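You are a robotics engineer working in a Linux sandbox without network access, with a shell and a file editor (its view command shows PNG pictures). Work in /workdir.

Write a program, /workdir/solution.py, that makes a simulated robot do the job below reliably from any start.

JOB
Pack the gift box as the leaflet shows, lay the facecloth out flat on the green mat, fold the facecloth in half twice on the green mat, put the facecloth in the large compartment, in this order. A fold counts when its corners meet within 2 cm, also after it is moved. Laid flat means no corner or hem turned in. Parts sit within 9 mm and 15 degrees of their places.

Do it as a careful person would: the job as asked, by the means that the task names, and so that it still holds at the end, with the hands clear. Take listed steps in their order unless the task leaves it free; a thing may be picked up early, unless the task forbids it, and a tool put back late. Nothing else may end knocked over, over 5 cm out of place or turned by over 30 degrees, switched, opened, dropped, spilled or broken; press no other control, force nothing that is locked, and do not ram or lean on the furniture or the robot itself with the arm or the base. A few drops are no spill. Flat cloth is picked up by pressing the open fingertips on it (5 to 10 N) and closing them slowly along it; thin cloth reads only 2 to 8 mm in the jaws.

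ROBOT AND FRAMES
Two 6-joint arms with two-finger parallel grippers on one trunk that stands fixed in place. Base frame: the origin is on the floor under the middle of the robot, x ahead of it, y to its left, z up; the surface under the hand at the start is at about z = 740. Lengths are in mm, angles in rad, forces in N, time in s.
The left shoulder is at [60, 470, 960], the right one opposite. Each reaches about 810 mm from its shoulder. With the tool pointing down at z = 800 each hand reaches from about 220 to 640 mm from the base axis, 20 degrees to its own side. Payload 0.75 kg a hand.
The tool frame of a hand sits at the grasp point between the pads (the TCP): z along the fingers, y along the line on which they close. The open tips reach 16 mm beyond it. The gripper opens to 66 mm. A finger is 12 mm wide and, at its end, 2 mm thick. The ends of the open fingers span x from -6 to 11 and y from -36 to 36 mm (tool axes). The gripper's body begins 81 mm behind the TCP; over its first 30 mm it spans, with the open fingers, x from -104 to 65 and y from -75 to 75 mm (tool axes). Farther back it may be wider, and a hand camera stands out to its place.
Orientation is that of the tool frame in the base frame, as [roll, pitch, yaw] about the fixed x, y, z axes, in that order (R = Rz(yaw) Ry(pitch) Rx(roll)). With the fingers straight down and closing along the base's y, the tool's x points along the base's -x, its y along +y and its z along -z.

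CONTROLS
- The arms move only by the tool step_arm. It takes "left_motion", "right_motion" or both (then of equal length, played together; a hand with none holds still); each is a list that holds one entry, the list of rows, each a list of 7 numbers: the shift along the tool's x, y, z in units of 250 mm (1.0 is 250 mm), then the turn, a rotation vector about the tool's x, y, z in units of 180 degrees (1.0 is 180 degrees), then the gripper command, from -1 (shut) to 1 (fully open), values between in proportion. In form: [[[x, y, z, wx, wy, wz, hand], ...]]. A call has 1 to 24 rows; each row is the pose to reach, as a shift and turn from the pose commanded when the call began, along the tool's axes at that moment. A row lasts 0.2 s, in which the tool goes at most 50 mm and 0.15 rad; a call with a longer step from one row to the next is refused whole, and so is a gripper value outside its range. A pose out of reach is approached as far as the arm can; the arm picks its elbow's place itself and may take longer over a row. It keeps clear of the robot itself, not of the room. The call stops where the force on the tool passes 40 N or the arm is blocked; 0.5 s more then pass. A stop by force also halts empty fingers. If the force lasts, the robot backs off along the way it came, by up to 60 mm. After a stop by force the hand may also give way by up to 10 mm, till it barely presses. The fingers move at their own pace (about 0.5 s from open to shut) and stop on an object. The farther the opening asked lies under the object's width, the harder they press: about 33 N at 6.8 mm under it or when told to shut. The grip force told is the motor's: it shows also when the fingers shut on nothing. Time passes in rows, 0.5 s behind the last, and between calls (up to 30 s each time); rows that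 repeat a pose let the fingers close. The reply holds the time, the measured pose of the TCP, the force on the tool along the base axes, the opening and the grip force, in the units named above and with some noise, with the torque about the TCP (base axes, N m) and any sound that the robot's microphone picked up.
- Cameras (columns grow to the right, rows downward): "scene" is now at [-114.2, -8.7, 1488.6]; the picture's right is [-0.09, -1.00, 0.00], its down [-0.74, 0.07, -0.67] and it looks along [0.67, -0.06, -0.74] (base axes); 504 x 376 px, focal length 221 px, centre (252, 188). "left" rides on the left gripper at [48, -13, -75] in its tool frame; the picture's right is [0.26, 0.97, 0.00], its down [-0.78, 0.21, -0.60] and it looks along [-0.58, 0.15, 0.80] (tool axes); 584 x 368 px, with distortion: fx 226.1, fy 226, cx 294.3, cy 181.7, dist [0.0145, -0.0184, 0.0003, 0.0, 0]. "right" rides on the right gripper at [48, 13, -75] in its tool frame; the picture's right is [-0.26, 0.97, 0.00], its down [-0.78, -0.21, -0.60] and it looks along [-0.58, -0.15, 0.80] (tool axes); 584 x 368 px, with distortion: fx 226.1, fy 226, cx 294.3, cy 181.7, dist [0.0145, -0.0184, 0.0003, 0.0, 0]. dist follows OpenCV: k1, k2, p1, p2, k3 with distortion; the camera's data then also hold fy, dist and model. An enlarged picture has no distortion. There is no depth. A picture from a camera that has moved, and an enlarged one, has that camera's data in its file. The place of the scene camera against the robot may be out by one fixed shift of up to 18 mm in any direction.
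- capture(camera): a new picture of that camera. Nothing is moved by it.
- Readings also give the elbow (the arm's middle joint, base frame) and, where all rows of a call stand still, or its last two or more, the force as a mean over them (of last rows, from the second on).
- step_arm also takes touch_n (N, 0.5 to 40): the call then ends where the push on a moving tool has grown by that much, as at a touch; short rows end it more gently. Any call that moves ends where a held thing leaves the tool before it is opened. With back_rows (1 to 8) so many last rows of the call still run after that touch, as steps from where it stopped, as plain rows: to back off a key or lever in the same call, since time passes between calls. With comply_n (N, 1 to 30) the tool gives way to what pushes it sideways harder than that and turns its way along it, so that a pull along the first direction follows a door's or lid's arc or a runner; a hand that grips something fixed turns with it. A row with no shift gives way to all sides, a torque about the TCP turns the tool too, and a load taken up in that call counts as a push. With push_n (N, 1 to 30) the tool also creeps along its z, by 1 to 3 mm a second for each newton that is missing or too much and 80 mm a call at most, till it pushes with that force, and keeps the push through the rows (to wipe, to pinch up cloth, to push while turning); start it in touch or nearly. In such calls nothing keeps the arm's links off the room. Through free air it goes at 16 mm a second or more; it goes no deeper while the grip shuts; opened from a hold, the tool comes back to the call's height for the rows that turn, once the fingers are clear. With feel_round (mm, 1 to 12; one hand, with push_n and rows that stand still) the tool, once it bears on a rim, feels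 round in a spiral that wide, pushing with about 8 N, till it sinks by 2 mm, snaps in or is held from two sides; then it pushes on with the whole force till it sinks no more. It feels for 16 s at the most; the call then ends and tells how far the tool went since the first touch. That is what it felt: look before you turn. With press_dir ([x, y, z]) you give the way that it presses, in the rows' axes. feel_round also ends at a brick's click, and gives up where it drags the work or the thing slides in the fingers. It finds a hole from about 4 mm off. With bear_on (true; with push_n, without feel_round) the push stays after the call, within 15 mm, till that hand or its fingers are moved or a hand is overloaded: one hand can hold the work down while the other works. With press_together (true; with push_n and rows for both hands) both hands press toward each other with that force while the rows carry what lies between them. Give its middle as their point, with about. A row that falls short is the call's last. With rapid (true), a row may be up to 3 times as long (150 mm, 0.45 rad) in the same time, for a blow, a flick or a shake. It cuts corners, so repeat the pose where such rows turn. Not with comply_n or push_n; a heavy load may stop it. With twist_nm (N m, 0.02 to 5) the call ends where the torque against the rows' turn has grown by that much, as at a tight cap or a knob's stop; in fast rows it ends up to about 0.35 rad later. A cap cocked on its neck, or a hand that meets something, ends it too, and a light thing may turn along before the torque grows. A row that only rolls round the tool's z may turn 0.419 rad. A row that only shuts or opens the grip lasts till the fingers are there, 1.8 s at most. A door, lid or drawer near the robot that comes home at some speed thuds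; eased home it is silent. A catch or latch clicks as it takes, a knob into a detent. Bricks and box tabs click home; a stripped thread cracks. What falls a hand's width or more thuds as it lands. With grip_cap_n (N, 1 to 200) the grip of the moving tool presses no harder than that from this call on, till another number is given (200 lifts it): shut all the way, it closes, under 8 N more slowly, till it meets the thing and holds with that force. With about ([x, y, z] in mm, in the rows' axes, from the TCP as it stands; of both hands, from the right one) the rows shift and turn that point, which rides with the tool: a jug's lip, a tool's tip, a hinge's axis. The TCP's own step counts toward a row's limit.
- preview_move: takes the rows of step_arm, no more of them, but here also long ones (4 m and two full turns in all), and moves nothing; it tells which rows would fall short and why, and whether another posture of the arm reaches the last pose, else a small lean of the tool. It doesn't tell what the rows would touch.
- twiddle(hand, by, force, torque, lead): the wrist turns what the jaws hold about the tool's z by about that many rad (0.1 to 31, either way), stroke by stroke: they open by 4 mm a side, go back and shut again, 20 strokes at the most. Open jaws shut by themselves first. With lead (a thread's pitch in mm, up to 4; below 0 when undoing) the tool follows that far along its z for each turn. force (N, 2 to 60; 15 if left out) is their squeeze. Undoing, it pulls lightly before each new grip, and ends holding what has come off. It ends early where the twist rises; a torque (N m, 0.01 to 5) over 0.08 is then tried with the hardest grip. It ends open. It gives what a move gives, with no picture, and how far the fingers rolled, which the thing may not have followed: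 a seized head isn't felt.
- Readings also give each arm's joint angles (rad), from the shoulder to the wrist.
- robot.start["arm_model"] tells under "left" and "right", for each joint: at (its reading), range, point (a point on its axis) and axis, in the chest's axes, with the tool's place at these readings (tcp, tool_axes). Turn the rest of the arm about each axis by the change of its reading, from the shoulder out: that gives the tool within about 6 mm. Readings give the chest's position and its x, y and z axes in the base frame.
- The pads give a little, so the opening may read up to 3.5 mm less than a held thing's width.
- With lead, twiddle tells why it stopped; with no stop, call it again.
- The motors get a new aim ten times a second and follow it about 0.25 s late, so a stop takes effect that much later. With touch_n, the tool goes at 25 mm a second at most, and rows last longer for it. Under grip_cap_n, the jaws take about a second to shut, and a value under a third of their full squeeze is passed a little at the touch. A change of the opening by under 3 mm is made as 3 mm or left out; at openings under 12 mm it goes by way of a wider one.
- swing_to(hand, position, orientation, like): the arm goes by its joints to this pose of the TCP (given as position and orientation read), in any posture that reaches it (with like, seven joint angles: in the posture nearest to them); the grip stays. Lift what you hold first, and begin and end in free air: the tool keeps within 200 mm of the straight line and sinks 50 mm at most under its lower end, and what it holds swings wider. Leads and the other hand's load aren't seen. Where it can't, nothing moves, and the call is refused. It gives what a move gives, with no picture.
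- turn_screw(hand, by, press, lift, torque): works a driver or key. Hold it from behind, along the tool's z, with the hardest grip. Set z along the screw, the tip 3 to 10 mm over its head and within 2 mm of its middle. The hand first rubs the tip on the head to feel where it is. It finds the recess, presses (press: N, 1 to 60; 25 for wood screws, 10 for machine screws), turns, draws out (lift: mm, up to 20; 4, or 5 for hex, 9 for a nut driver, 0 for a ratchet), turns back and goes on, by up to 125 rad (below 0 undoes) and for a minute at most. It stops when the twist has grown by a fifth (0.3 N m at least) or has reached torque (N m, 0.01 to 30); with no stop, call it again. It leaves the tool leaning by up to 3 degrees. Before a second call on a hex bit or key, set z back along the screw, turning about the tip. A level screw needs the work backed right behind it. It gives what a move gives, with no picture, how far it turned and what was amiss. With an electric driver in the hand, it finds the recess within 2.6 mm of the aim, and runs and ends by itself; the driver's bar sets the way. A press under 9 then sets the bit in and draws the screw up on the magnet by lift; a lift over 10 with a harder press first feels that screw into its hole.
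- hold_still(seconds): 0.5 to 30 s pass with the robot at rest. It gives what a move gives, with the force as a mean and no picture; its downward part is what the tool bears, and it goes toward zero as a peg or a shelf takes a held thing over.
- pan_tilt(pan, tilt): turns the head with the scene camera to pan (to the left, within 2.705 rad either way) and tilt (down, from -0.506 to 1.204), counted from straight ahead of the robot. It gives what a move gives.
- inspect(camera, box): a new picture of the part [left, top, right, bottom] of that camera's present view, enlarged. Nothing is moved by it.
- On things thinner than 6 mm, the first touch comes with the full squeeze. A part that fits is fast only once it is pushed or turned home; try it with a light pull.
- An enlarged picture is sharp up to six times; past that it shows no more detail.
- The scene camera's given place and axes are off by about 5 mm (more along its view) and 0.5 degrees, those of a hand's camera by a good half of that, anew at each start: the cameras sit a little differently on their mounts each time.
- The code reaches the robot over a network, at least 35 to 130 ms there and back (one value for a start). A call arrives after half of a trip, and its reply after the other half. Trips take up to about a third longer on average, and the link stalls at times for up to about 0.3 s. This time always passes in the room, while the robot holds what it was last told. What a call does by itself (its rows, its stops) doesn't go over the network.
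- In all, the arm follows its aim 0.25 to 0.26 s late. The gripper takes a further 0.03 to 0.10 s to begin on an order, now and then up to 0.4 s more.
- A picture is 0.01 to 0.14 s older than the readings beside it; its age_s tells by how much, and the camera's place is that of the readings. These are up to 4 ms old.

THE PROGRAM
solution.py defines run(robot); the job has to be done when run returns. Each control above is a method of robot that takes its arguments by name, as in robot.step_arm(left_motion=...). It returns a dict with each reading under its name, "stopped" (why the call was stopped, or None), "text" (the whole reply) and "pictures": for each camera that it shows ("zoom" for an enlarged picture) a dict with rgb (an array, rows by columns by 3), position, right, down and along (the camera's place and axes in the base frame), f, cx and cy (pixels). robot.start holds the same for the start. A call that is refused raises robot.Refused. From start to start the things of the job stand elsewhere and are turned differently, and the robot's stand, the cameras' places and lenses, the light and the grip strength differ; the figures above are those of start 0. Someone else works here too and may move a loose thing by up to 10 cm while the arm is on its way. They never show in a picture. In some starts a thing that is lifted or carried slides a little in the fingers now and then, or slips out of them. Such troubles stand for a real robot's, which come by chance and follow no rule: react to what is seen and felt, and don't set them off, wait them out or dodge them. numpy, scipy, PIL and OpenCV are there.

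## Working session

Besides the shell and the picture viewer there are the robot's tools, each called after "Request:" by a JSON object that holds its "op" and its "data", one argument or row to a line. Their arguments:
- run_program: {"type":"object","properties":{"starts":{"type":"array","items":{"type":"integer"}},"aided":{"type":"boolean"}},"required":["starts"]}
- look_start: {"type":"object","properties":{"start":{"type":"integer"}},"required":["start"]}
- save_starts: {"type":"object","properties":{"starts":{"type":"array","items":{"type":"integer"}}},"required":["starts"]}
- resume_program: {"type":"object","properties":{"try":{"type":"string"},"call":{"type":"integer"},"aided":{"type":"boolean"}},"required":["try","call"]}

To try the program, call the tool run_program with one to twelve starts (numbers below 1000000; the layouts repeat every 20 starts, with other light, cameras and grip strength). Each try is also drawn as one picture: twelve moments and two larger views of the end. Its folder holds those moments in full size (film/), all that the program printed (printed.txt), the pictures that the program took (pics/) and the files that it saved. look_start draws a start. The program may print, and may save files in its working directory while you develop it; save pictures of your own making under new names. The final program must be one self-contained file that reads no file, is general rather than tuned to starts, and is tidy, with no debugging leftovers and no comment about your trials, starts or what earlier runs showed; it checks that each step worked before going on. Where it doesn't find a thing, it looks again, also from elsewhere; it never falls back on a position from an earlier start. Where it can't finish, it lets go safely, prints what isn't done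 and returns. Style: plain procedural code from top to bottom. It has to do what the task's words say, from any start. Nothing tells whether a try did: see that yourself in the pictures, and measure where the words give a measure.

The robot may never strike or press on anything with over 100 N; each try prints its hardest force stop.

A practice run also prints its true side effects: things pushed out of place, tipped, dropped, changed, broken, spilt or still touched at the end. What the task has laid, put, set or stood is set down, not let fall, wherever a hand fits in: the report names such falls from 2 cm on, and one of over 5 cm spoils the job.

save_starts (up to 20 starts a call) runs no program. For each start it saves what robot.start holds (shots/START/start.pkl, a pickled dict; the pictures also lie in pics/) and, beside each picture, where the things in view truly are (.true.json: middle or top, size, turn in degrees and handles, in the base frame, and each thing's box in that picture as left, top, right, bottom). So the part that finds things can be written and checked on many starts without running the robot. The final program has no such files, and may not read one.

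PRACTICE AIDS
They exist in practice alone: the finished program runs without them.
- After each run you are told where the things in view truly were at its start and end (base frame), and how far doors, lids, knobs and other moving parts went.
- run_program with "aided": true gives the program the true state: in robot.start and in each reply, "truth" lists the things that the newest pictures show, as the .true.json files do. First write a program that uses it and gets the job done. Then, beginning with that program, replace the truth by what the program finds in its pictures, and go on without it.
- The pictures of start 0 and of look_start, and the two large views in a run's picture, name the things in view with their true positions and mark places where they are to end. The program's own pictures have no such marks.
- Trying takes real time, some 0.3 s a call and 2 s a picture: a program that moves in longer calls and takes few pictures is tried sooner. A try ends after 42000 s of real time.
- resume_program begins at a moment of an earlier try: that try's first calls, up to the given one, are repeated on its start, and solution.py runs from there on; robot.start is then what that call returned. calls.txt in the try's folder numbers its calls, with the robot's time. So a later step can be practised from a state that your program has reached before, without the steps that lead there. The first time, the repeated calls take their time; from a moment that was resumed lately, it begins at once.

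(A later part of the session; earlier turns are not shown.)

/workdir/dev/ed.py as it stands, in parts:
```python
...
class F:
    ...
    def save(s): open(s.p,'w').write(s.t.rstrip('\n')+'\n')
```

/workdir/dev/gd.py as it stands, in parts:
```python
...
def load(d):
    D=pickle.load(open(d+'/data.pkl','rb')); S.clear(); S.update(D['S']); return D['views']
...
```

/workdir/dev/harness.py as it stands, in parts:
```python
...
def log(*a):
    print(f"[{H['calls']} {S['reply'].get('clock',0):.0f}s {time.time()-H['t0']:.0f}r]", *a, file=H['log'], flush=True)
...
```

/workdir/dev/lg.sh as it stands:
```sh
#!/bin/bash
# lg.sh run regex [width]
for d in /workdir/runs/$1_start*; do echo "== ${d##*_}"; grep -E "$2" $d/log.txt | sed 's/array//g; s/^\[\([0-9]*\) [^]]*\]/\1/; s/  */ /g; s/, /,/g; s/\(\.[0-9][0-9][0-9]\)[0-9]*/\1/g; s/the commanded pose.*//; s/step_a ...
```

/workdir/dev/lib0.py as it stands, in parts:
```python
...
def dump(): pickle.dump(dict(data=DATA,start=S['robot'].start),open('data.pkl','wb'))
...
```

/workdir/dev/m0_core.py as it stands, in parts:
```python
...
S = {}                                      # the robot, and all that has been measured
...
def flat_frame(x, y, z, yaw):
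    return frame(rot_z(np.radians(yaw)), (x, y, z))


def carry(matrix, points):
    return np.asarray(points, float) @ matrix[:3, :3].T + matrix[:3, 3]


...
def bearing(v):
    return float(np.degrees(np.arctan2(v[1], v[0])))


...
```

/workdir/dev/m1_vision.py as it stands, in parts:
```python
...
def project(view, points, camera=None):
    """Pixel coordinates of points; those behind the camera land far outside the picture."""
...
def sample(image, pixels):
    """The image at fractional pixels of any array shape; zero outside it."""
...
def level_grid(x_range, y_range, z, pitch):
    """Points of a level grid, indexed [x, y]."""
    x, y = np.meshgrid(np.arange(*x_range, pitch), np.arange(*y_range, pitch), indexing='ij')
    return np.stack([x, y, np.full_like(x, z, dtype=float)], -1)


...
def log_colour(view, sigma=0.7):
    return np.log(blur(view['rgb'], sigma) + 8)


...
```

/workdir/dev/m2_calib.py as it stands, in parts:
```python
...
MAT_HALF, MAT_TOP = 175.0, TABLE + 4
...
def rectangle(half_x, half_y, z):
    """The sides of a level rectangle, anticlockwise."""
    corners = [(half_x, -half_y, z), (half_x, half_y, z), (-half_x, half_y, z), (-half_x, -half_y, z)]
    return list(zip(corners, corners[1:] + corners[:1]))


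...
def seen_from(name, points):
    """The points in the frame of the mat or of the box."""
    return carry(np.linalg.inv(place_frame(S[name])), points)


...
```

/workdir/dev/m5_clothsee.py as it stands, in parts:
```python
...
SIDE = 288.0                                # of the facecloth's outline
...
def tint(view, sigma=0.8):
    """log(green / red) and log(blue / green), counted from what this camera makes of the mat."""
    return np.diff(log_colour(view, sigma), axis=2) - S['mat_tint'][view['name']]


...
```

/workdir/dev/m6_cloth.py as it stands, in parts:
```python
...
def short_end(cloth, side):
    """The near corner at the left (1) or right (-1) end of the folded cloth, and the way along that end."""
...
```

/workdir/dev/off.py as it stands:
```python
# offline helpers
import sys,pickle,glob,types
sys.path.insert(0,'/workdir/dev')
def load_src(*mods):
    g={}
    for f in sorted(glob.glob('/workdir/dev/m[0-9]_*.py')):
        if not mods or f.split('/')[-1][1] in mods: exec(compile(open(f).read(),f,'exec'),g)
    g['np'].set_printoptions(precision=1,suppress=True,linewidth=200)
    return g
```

View /workdir/v/a.png

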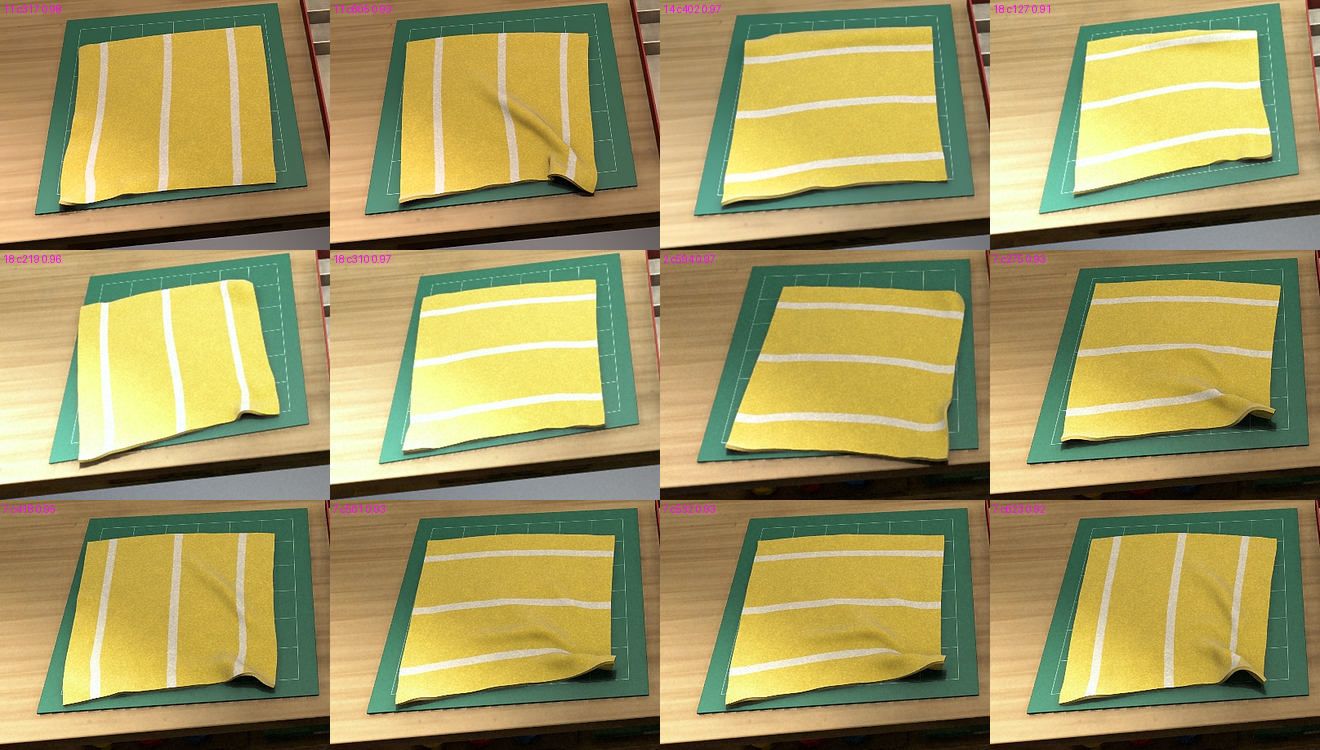

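```bash
cd /workdir/dev
cat > t38.py <<'EOF'
import re,glob,sys,numpy as np
np.set_printoptions(precision=0,suppress=True,linewidth=200)
for d in [d for r in sys.argv[1].split(',') for d in sorted(glob.glob(f'/workdir/runs/{r}_start*'))]:
    for l in open(d+'/log.txt'):
        if m:=re.search(r'STACK1.*?(\[\[.*\]\])',l): s1=np.array(eval(m.group(1)))
        if m:=re.search(r'\] IN (\[\[.*\]\])',l): sin=np.array(eval(m.group(1)))
        if m:=re.search(r'TAKE left \S+ stayed \S+ (\S+) (\S+)',l): g=(round(float(m.group(1))),round(float(m.group(2)))); s_in=sin
        if m:=re.search(r'TURNED (\[\[.*\]\]) (\[.*?\]) (\[.*?\])',l):
            t=np.array(eval(m.group(1))); t=t[np.argsort(t[:,2])]; tt=(t[2:].mean(0)-t[:2].mean(0)); aim=m.group(2); lag=m.group(3)
        if m:=re.search(r'STACK2.*?(\[\[.*\]\]) at (\[.*\])',l):
            print(d.split('start')[1],'grip',g,'scoop moved',(s_in-s1)[2:,:2].tolist(),'z',s1[2:,2],'held',tt,aim[-18:],lag,'final',m.group(1))
EOF
python3 t38.py 049; python3 sheet.py 049 turn 330 -4
```

```text
11 grip (53, 32) scoop moved [[5, 2], [1, -1]] z [3 8] held [16. -2. 26.]  -5.6   1.2  36. ] [-0.7  2.  -2.9] final [[-5, -4, 11], [7, -16, 13], [16, -8, 27]]
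11 grip (55, 35) scoop moved [[6, 1], [-4, -6]] z [ 7 18] held [16. -4. 19.]  -2.   -0.   39. ] [-0.7  2.4 -1.1] final [[-8, 3, 7], [7, -11, 8], [12, 2, 20]]
14 grip (56, 35) scoop moved [[9, 0], [1, 0]] z [3 6] held [18. -2. 36.]  -3.6   2.4  35.9] [-0.5  0.8  1.5] final [[-8, -9, 6], [3, -19, 16], [18, -16, 28]]
14 grip (53, 35) scoop moved [[0, 1], [-1, 0]] z [ 9 16] held [ 4. -6. 20.]  -3.    2.3  38.9] [-0.6  1.4  1.2] final [[-8, 6, 7], [-4, -13, 16], [-3, 1, 20]]
18 grip (41, 32) scoop moved [[0, 0], [-2, 1]] z [ 3 20] held [-18.  -2.  14.]   3.7   1.7  42. ] [-0.8  0.6 -0.2] final [[-10, 2, 5], [-21, -6, 5], [-25, 3, 16]]
2 grip (49, 34) scoop moved [[4, 2], [-1, -2]] z [ 3 16] held [10. -6. 20.]  -5.3   3.8  41.8] [1.2 2.7 1.5] final [[-1, -14, 10], [-5, 6, 10], [7, -1, 22]]
3 grip (50, 31) scoop moved [[14, -1], [2, 0]] z [3 9] held [ 18. -12.  25.]  -3.1   1.1  42. ] [1.3 2.2 2. ] final [[-11, 6, 8], [4, -21, 10], [18, -8, 19]]
3 grip (52, 33) scoop moved [[9, 2], [3, 0]] z [4 7] held [ 8. -6. 26.]  -3.2   2.   42. ] [0.1 0.3 2.7] final [[-6, -16, 9], [-16, 9, 10], [2, 1, 21]]
5 grip (53, 33) scoop moved [[0, 1], [0, 0]] z [3 8] held [15. -3. 28.]  -4.7   2.9  41.9] [1.3 0.3 3. ] final [[-2, -2, 10], [8, -18, 11], [10, -8, 21]]
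5 grip (49, 34) scoop moved [[6, -7], [-2, -6]] z [ 3 10] held [25.  4. 29.]  -9.2   4.7  41.7] [1.  2.3 1.8] final [[-4, 8, 9], [9, -22, 10], [19, -6, 23]]
9 grip (46, 30) scoop moved [[3, 1], [0, -1]] z [ 3 13] held [ 8. -2. 24.]  -5.9   4.1  41.8] [-0.6 -0.2 -0.3] final [[-5, -2, 10], [1, -14, 13], [4, -7, 20]]
9 grip (47, 31) scoop moved [[1, 0], [-2, -2]] z [ 3 20] held [ 8. -4. 28.]  -6.1   3.3  41.9] [ 1.5 -1.7  1.4] final [[-10, 6, 6], [-2, -12, 8], [0, -5, 21]]
(1320, 738)
```

View /workdir/v/a.png

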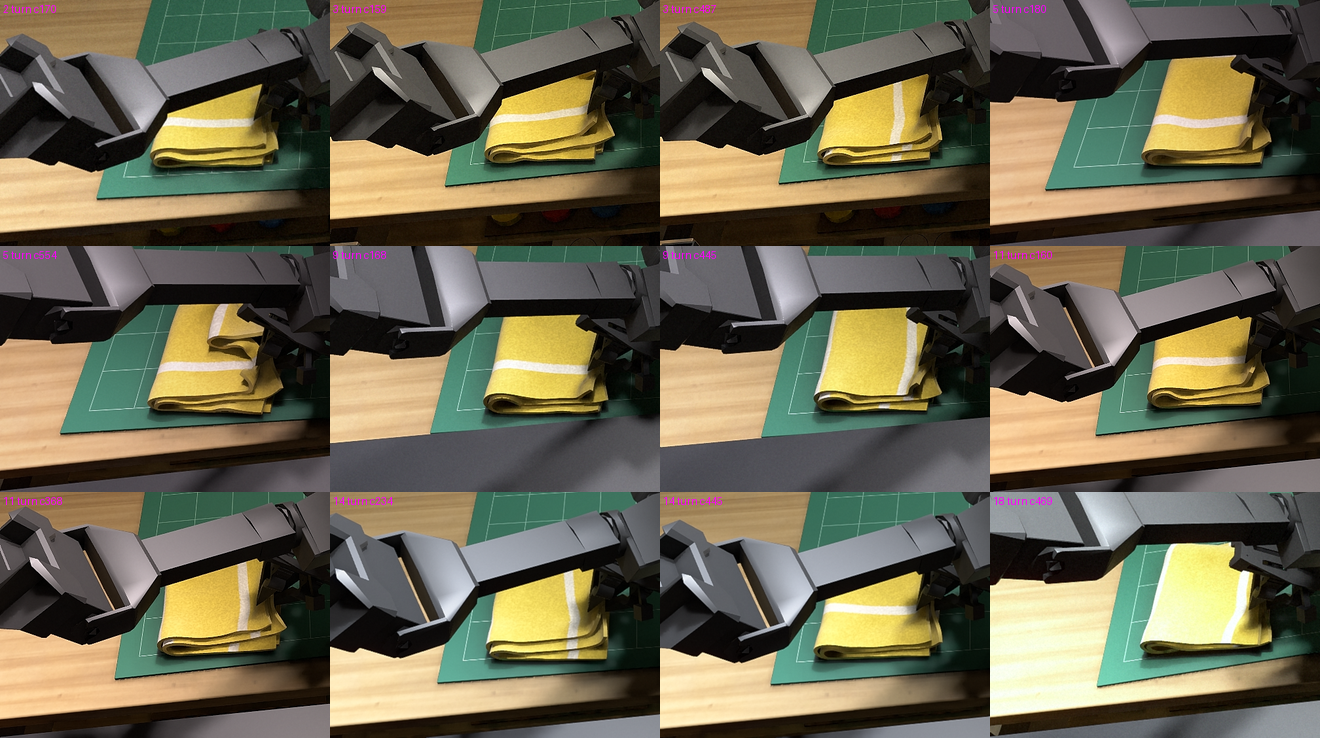

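```bash
cd /workdir/dev; cat > t39.py <<'EOF'
from off import *
globals().update(load_src())
rows=[]
for r in sys.argv[1].split(','):
  for d in sorted(glob.glob(f'/workdir/runs/{r}_start*')):
    D=pickle.load(open(d+'/data.pkl','rb')); S.update(D['S']); tags={v['call']:v for v in D['views']}
    for t in D['tops']:
        c=t['cloth']; v=tags.get(t['call'])
        if not v or v['tag']!='fold1' or not .5<c['area']/SIDE**2<.58: continue
        S['mat']=v['mat']; tr=seen_from('mat',t['truth']); tr=tr[np.argsort(tr[:,1])]; o=seen_from('mat',np.insert(c['outline'],2,MAT_TOP,axis=1)); row=[]
        for side,q in ((-1,tr[:2]),(1,tr[2:])):
            k,al=short_end(c,side); km=seen_from('mat',k); m=q.mean(0)
            sel=(o[:,0]>km[0]+100)&(abs(o[:,1]-km[1]+side*45)<25); far=np.median(o[sel,0])
            mid=(abs(o[:,0]-km[0]-55)<15)&(abs(o[:,1]-km[1])<30)
            row+=[km[0]-m[0],far-m[0],side*(km[1]-m[1]),side*(np.median(o[mid,1])-m[1]),bearing(al)-S['mat'][2],abs(q[0,0]-q[1,0]),far-km[0]]
        rows.append(row); print(r,d.split('start')[1],np.round(row).astype(int))
R=np.array(rows); ok=(R[:,5]<18)&(R[:,12]<18); print(R[ok].mean(0),R[ok].std(0)); print('diff',(R[ok,7:]-R[ok,:7]).mean(0),(R[ok,7:]-R[ok,:7]).std(0))
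EOF
python3 t39.py 041,042,049
```

```text
041 0 [ -3 149   3   0   3   3 152  -2 149   4   6   2   2 151]
041 0 [ -7 144   4   5  -1  14 151   0 146   9   9   0   4 147]
041 11 [-14 146  -6   9 -15  25 161   0 145   9   7  -2   0 144]
041 14 [ -7 140   2   2   1  13 147   0 147   5   4  -1   1 147]
041 14 [ -3 148   2   2   1   5 151  -2 148   6   5  -1   3 150]
041 6 [-12 148  -2   6  -9  25 160   1 145   8   6  -2   1 144]
042 1 [ -4 149   2   1   0   6 153   9 142   3   3   0   8 133]
042 10 [ -5 149   2   2   0   6 154  -7 146   6   6   0   9 153]
042 10 [ -5 149   3   2   1   7 154  -1 148   2   4   2   1 149]
042 10 [ -6 147   5   4   1  11 154  -8 146   5   3  -1   5 154]
042 16 [ -4 146   3   3   0   3 150   8 145   4   6   2   2 137]
042 16 [ -7 146   3   1   2   8 153   9 142   2   7   4   7 133]
042 4 [ -5 145   3   2   2   7 150  -4 144   8   8  -1   0 148]
042 4 [ -6 145   8   9  -1   7 151 -19 134   0   5   5  30 153]
049 11 [ -4 146   1   3  -2   5 151  -6 147   5   3  -2   8 153]
049 11 [ -5 145   4   2   2   8 150  -6 145   9   9   0   0 151]
049 14 [ -5 148   4   4   1   9 153  -7 145   4   2  -1  10 152]
049 14 [ -4 149   3   1   2   8 153   1 146   7   7   0   2 146]
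049 18 [ -7 144   3   3   0  10 152  11 146   4   4   0   2 135]
049 2 [ -4 150   4   6  -2   4 153   0 140   9   4  -4   1 141]
049 3 [ -5 147   2   1   1  11 152  -4 149   6   5   0   8 153]
049 3 [ -9 143   4   4   0  16 152  -2 148   8   8   0   5 150]
049 5 [ -2 150   1   3  -1   2 152  -6 146   7   4  -3   4 152]
049 5 [ -3 147   3   2   1   1 151  -7 146   5   4  -1   8 153]
049 9 [ -3 148   2   1   0   3 151   0 146   3   2  -1   1 146]
049 9 [ -5 148   3   2   1  10 153  -1 147   5   5   0   3 148]
[ -4.9 146.9   3.    2.4   0.6   7.4 151.9  -1.2 145.8   5.4   5.1  -0.2   4.1 147. ] [1.7 2.3 1.  1.5 1.4 3.8 1.6 5.5 2.1 2.  2.  1.7 3.1 6.5]
diff [ 3.7 -1.2  2.4  2.7 -0.7 -3.3 -4.9] [6.  3.4 1.9 2.4 1.3 5.  6.7]
```

```bash
cd /workdir/dev; ./lg.sh 049 'VIEW' 60 | awk '/VIEW/{c[$3" "$4" "$5" "$6]++} END{for(k in c) print k, c[k]}' | sort; python3 sheet.py 049 'packet|boxed' 330 4 18,11 
```

```text
20 30 210 -30 5
20 30 210 -60 3
20 30 210 0 16
45 15 210 -30 5
45 15 210 -60 1
45 15 210 0 13
45 38 210 0 24
70 30 210 -30 1
70 30 210 0 23
(1320, 1260)
```

View /workdir/v/a.png

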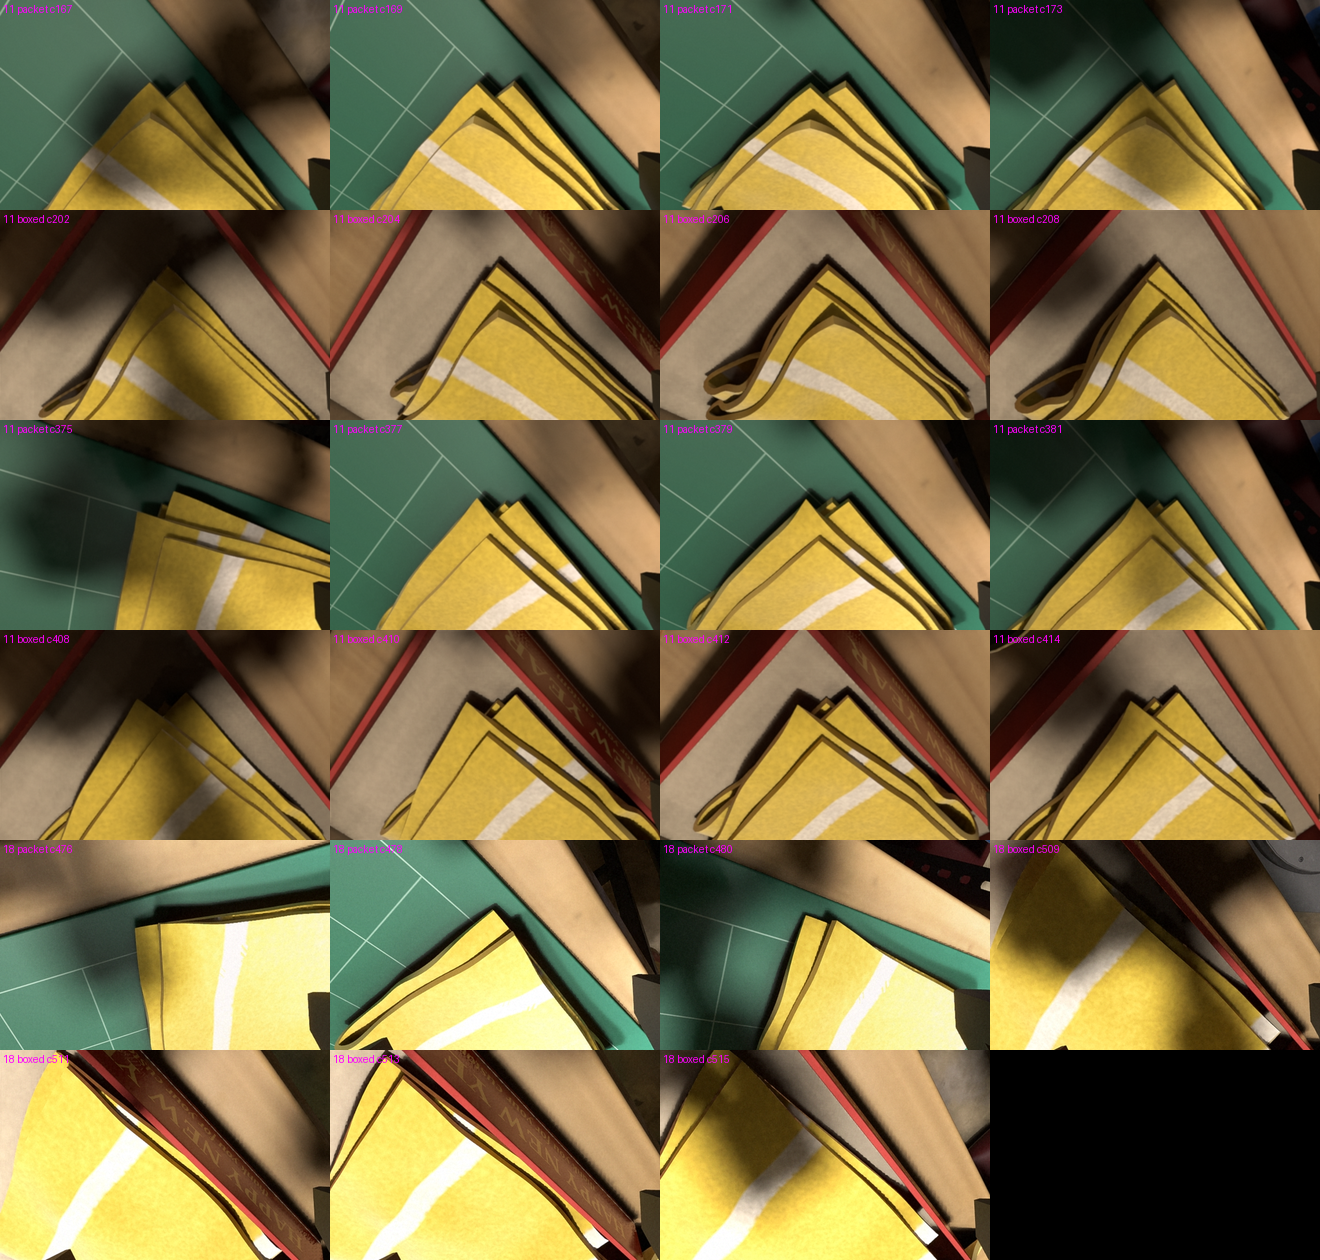

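```bash
cd /workdir/dev; cat > t40.py <<'EOF'
from off import *
globals().update(load_src())
import os
if not os.path.exists('/workdir/dev/pk.pkl') or len(sys.argv)>1:
    out=[]
    for d in [d for r in sys.argv[1].split(',') for d in sorted(glob.glob(f'/workdir/runs/{r}_start*'))]:
        D=pickle.load(open(d+'/data.pkl','rb')); cur=None
        for v in D['views']:
            if v['tag'] in('packetH','boxedH'): cur=dict(name=d.split('runs/')[1]+' '+v['tag'][0]+str(v['call']),views=[],truth=v['truth']['facecloth']['own_corners'],mat=v['mat'],box=v['box'],S={k:D['S'][k] for k in('mat_tint','errors','camera')}); out.append(cur)
            elif v['tag'] in('packet','boxed'): cur['views'].append(v['view'])
    pickle.dump(out,open('/workdir/dev/pk.pkl','wb')); print(len(out))
EOF
python3 t40.py 049
cat > t41.py <<'EOF'
from off import *
G=load_src(); globals().update(G)
from PIL import Image, ImageDraw
def layer_corners(views, place):
    heights, pitch = np.arange(2, 42, 1.5), 0.5
    span = (-30, 55)
    grids = np.array([carry(place, level_grid(span, span, z, pitch)) for z in heights])
    votes = []
    for view in views:
        pixels = project(view, grids); colour = log_colour(view, 0.7)
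        level = ndimage.gaussian_filter(sample(colour[..., 0], pixels), (0, P['sg'], P['sg']))
        ahead, rays = P['n'], []
        for axis in (1, 2):
            edge = ndimage.maximum_filter1d(np.clip(np.gradient(level, axis=axis) / P['c'], 0, 1), P['mx'], axis=axis)
            run = ndimage.uniform_filter1d(edge, ahead, axis=3 - axis)
            rays.append(np.roll(run, -ahead // 2 - 1, 3 - axis) - P['neg'] * np.roll(run, ahead // 2 + 4, 3 - axis))
        yellow = sample((tint(view)[..., 1] < -0.3) * 1.0, pixels)
        votes.append(np.minimum(*rays) * np.roll(ndimage.uniform_filter(yellow, (0, 4, 4)), (-4, -4), (1, 2)))
    score = ndimage.gaussian_filter(np.mean(votes, axis=0), (0.7, 1, 1))
    best = score.max(0)
    found = np.argwhere((best == ndimage.maximum_filter(best, 11)) & (best > P['th']))
    return np.array([[span[0] + pitch * i, span[0] + pitch * j, heights[score[:, i, j].argmax()], best[i, j]] for i, j in found]).reshape(-1, 4), best
P=dict(sg=1.3,n=16,c=0.08,mx=1,neg=0.5,th=0.25)
for a in sys.argv[1:]: k,v=a.split('='); P[k]=eval(v)
ims=[]; errs=[]
for e in pickle.load(open('pk.pkl','rb')):
    S.update(e['S']); T=e['truth']; true=distance.pdist(T[:,:2]).max()
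    if true>60: continue
    yaw=e['mat' if ' p' in e['name'] else 'box'][2]; place=flat_frame(*T[:,:2].min(0),744,yaw)
    f,best=layer_corners(e['views'][-3:],place); t=carry(np.linalg.inv(place),T); t=t[np.argsort(t[:,2])]
    est=distance.pdist(f[:,:2]).max() if len(f)>1 else 0; errs.append(est-true)
    print(e['name'][9:],'true %.0f est %.0f'%(true,est),np.round(t).astype(int).tolist(),'|',[(round(a),round(b),round(c),round(s*100)) for a,b,c,s in f[np.argsort(f[:,2])]]) if P.get('v') else 0
    g=carry(place,level_grid((-30,55),(-30,55),18,0.5)); v=e['views'][-2]
    im=np.concatenate([sample(v['rgb'],project(v,g)).astype(np.uint8),np.repeat(np.uint8(np.clip(best*300,0,255))[...,None],3,2)],1); im=Image.fromarray(im); d=ImageDraw.Draw(im)
    for x,y,z in t: d.ellipse([170+(y+30)*2-2,(x+30)*2-2,170+(y+30)*2+2,(x+30)*2+2],outline=(255,0,0))
    for x,y,z,s in f: d.rectangle([170+(y+30)*2-4,(x+30)*2-4,170+(y+30)*2+4,(x+30)*2+4],outline=(0,255,0))
    d.text((2,2),e['name'][9:]+' %.0f/%.0f'%(true,est),fill=(255,0,255)); ims.append(im)
print(np.round(errs))
c=4; W=Image.new('RGB',(340*c,170*-(-len(ims)//c)))
for k,i in enumerate(ims): W.paste(i,(k%c*340,k//c*170))
W.save('/workdir/v/a.png')
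EOF
rm -f ../v/a.png; python3 t41.py
```

```text
24
[18. 34. 33. 22. 31. 34. 24. 12.  4. 15. 35. 10. 33. 28. 24. 27. 19. 19. 53.  8. 29. 12. 27.]
```

View /workdir/v/a.png

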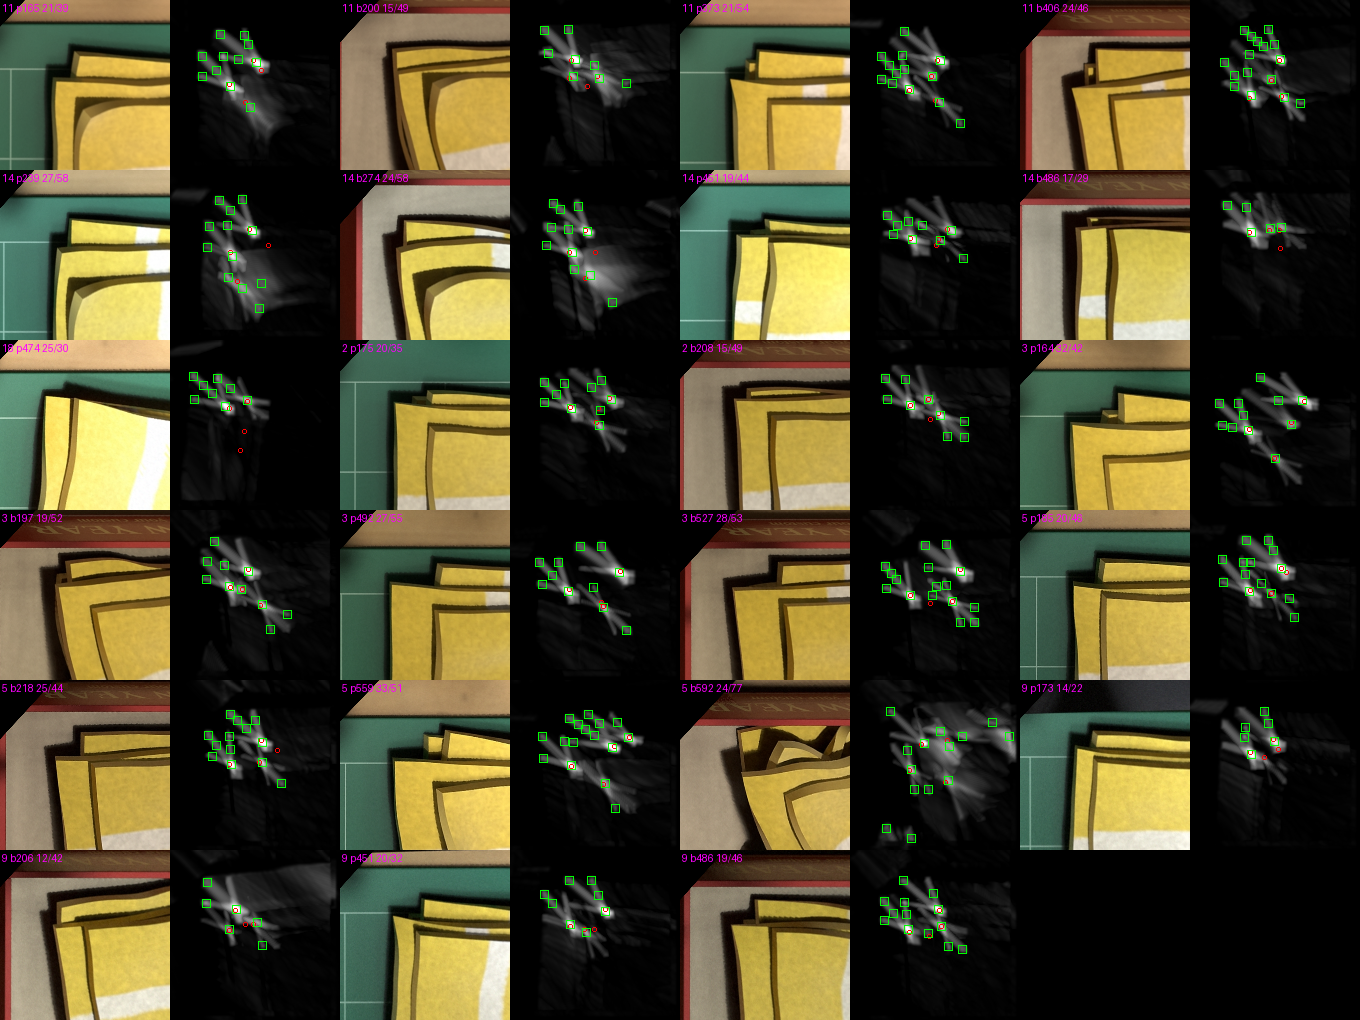

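```bash
cd /workdir/dev; sed -i 's/score = ndimage.gaussian_filter(np.mean(votes, axis=0), (0.7, 1, 1))/score = ndimage.gaussian_filter(np.prod([ndimage.maximum_filter(np.maximum(v, 0), (1, P["t"], P["t"])) for v in votes], axis=0) ** (1 \/ len(votes)), (0.7, 1, 1))/; s/th=0.25)/th=0.3,t=1)/' t41.py; python3 t41.py v=1 | cut -c1-230
```

```text
11 p165 true 21 est 23 [[5, 16, 3], [0, 12, 11], [12, 0, 13], [21, 8, 27]] | [(1, 13, 10, 90), (13, 0, 12, 95), (24, 10, 18, 42)]
11 b200 true 15 est 15 [[13, 9, 2], [0, 1, 8], [9, 0, 13], [8, 14, 26]] | [(0, 2, 6, 95), (8, 2, 14, 59), (9, 14, 20, 65), (2, 12, 32, 42)]
11 p373 true 21 est 21 [[8, 11, 3], [0, 14, 7], [15, 0, 8], [20, 13, 20]] | [(8, 11, 2, 66), (0, 15, 6, 93), (14, 0, 10, 90), (21, 14, 20, 48)]
11 b406 true 24 est 23 [[10, 11, 2], [0, 15, 5], [19, 0, 8], [18, 16, 19]] | [(10, 10, 2, 55), (0, 15, 5, 93), (18, 0, 10, 87), (18, 17, 18, 75)]
14 p239 true 27 est 29 [[8, 19, 3], [0, 10, 6], [11, 0, 16], [26, 4, 28]] | [(0, 11, 6, 94), (13, 1, 14, 79), (29, 6, 18, 48), (23, -2, 34, 42)]
14 b274 true 24 est 22 [[11, 13, 2], [0, 8, 5], [11, 0, 15], [24, 8, 29]] | [(0, 8, 6, 94), (11, 1, 12, 88), (22, 10, 24, 68), (20, 2, 38, 37)]
14 p451 true 19 est 20 [[8, 13, 4], [0, 19, 7], [4, 0, 16], [5, 14, 20]] | [(0, 20, 5, 72), (4, 1, 16, 90), (5, 15, 22, 46)]
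14 b486 true 17 est 16 [[9, 15, 2], [0, 10, 5], [1, 0, 15], [0, 15, 17]] | [(-1, 10, 5, 50), (0, 0, 14, 92), (-2, 16, 20, 51)]
18 p474 true 25 est 11 [[25, 5, 3], [16, 7, 5], [4, 0, 5], [1, 9, 16]] | [(3, -2, 8, 88), (0, 8, 18, 61)]
2 p175 true 20 est 20 [[4, 14, 3], [4, 0, 10], [-1, 20, 10], [11, 13, 22]] | [(0, 20, 10, 71), (4, 0, 12, 95), (12, 14, 23, 58)]
2 b208 true 15 est 16 [[10, 10, 2], [0, 9, 7], [3, 0, 11], [7, 14, 21]] | [(0, 10, 5, 58), (2, 0, 12, 95), (8, 15, 23, 78)]
3 p164 true 32 est 32 [[11, 21, 5], [1, 27, 8], [15, 0, 10], [29, 12, 19]] | [(12, 20, 2, 55), (0, 27, 10, 86), (15, -1, 12, 93), (30, 14, 20, 45)]
3 b197 true 19 est 19 [[10, 6, 4], [0, 9, 8], [9, 0, 15], [18, 15, 20]] | [(10, 6, 2, 60), (0, 9, 8, 93), (8, 0, 17, 89), (18, 16, 23, 70)]
3 p492 true 27 est 27 [[16, 16, 3], [10, 0, 9], [1, 25, 10], [18, 17, 21]] | [(1, 24, 11, 91), (10, -1, 11, 91), (18, 16, 23, 61)]
3 b527 true 28 est 27 [[17, 10, 2], [13, 0, 9], [0, 25, 9], [16, 21, 20]] | [(0, 24, 10, 93), (12, 0, 11, 92), (16, 21, 22, 82)]
5 p185 true 20 est 20 [[1, 18, 4], [-1, 16, 10], [10, 0, 11], [12, 11, 21]] | [(-1, 16, 10, 93), (10, 0, 12, 88), (12, 10, 23, 51), (-4, 0, 41, 31)]
5 b218 true 25 est 19 [[5, 24, 2], [0, 16, 8], [12, 0, 10], [11, 15, 20]] | [(1, 16, 8, 97), (12, 0, 11, 90), (11, 16, 22, 71)]
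5 p559 true 33 est 32 [[3, 22, 3], [-1, 30, 9], [13, 1, 10], [22, 17, 23]] | [(4, 21, 5, 95), (-1, 30, 10, 80), (12, 0, 11, 88), (22, 18, 24, 54)]
5 b592 true 24 est 52 [[2, 6, 2], [15, 0, 19], [0, 19, 19], [21, 18, 28]] | [(2, 7, 2, 86), (-2, 26, 5, 39), (4, 20, 11, 54), (-2, 50, 14, 53), (14, 0, 22, 63), (-4, 14, 29, 43), (20, 19, 30, 56)]
9 p173 true 14 est 16 [[5, 14, 3], [0, 12, 10], [6, 0, 13], [9, 7, 20]] | [(0, 12, 10, 82), (7, 0, 12, 91), (10, 8, 22, 37), (-2, -3, 41, 34)]
9 b206 true 12 est 15 [[7, 8, 2], [0, 3, 11], [10, 0, 13], [7, 12, 20]] | [(0, 3, 10, 92), (9, -1, 16, 49), (6, 14, 17, 50)]
9 p451 true 20 est 19 [[10, 12, 3], [0, 18, 6], [8, 0, 8], [10, 7, 21]] | [(0, 18, 6, 95), (7, 0, 11, 81), (11, 8, 22, 50)]
9 b486 true 19 est 18 [[13, 10, 2], [0, 15, 4], [11, 0, 9], [8, 16, 20]] | [(0, 14, 6, 90), (10, -1, 12, 91), (8, 16, 23, 67)]
[  2.   0.   1.  -1.   3.  -2.   1.  -1. -14.   0.   1.  -0.   0.   0.  -1.   0.  -6.  -1.  27.   2.   2.  -1.  -1.]
```

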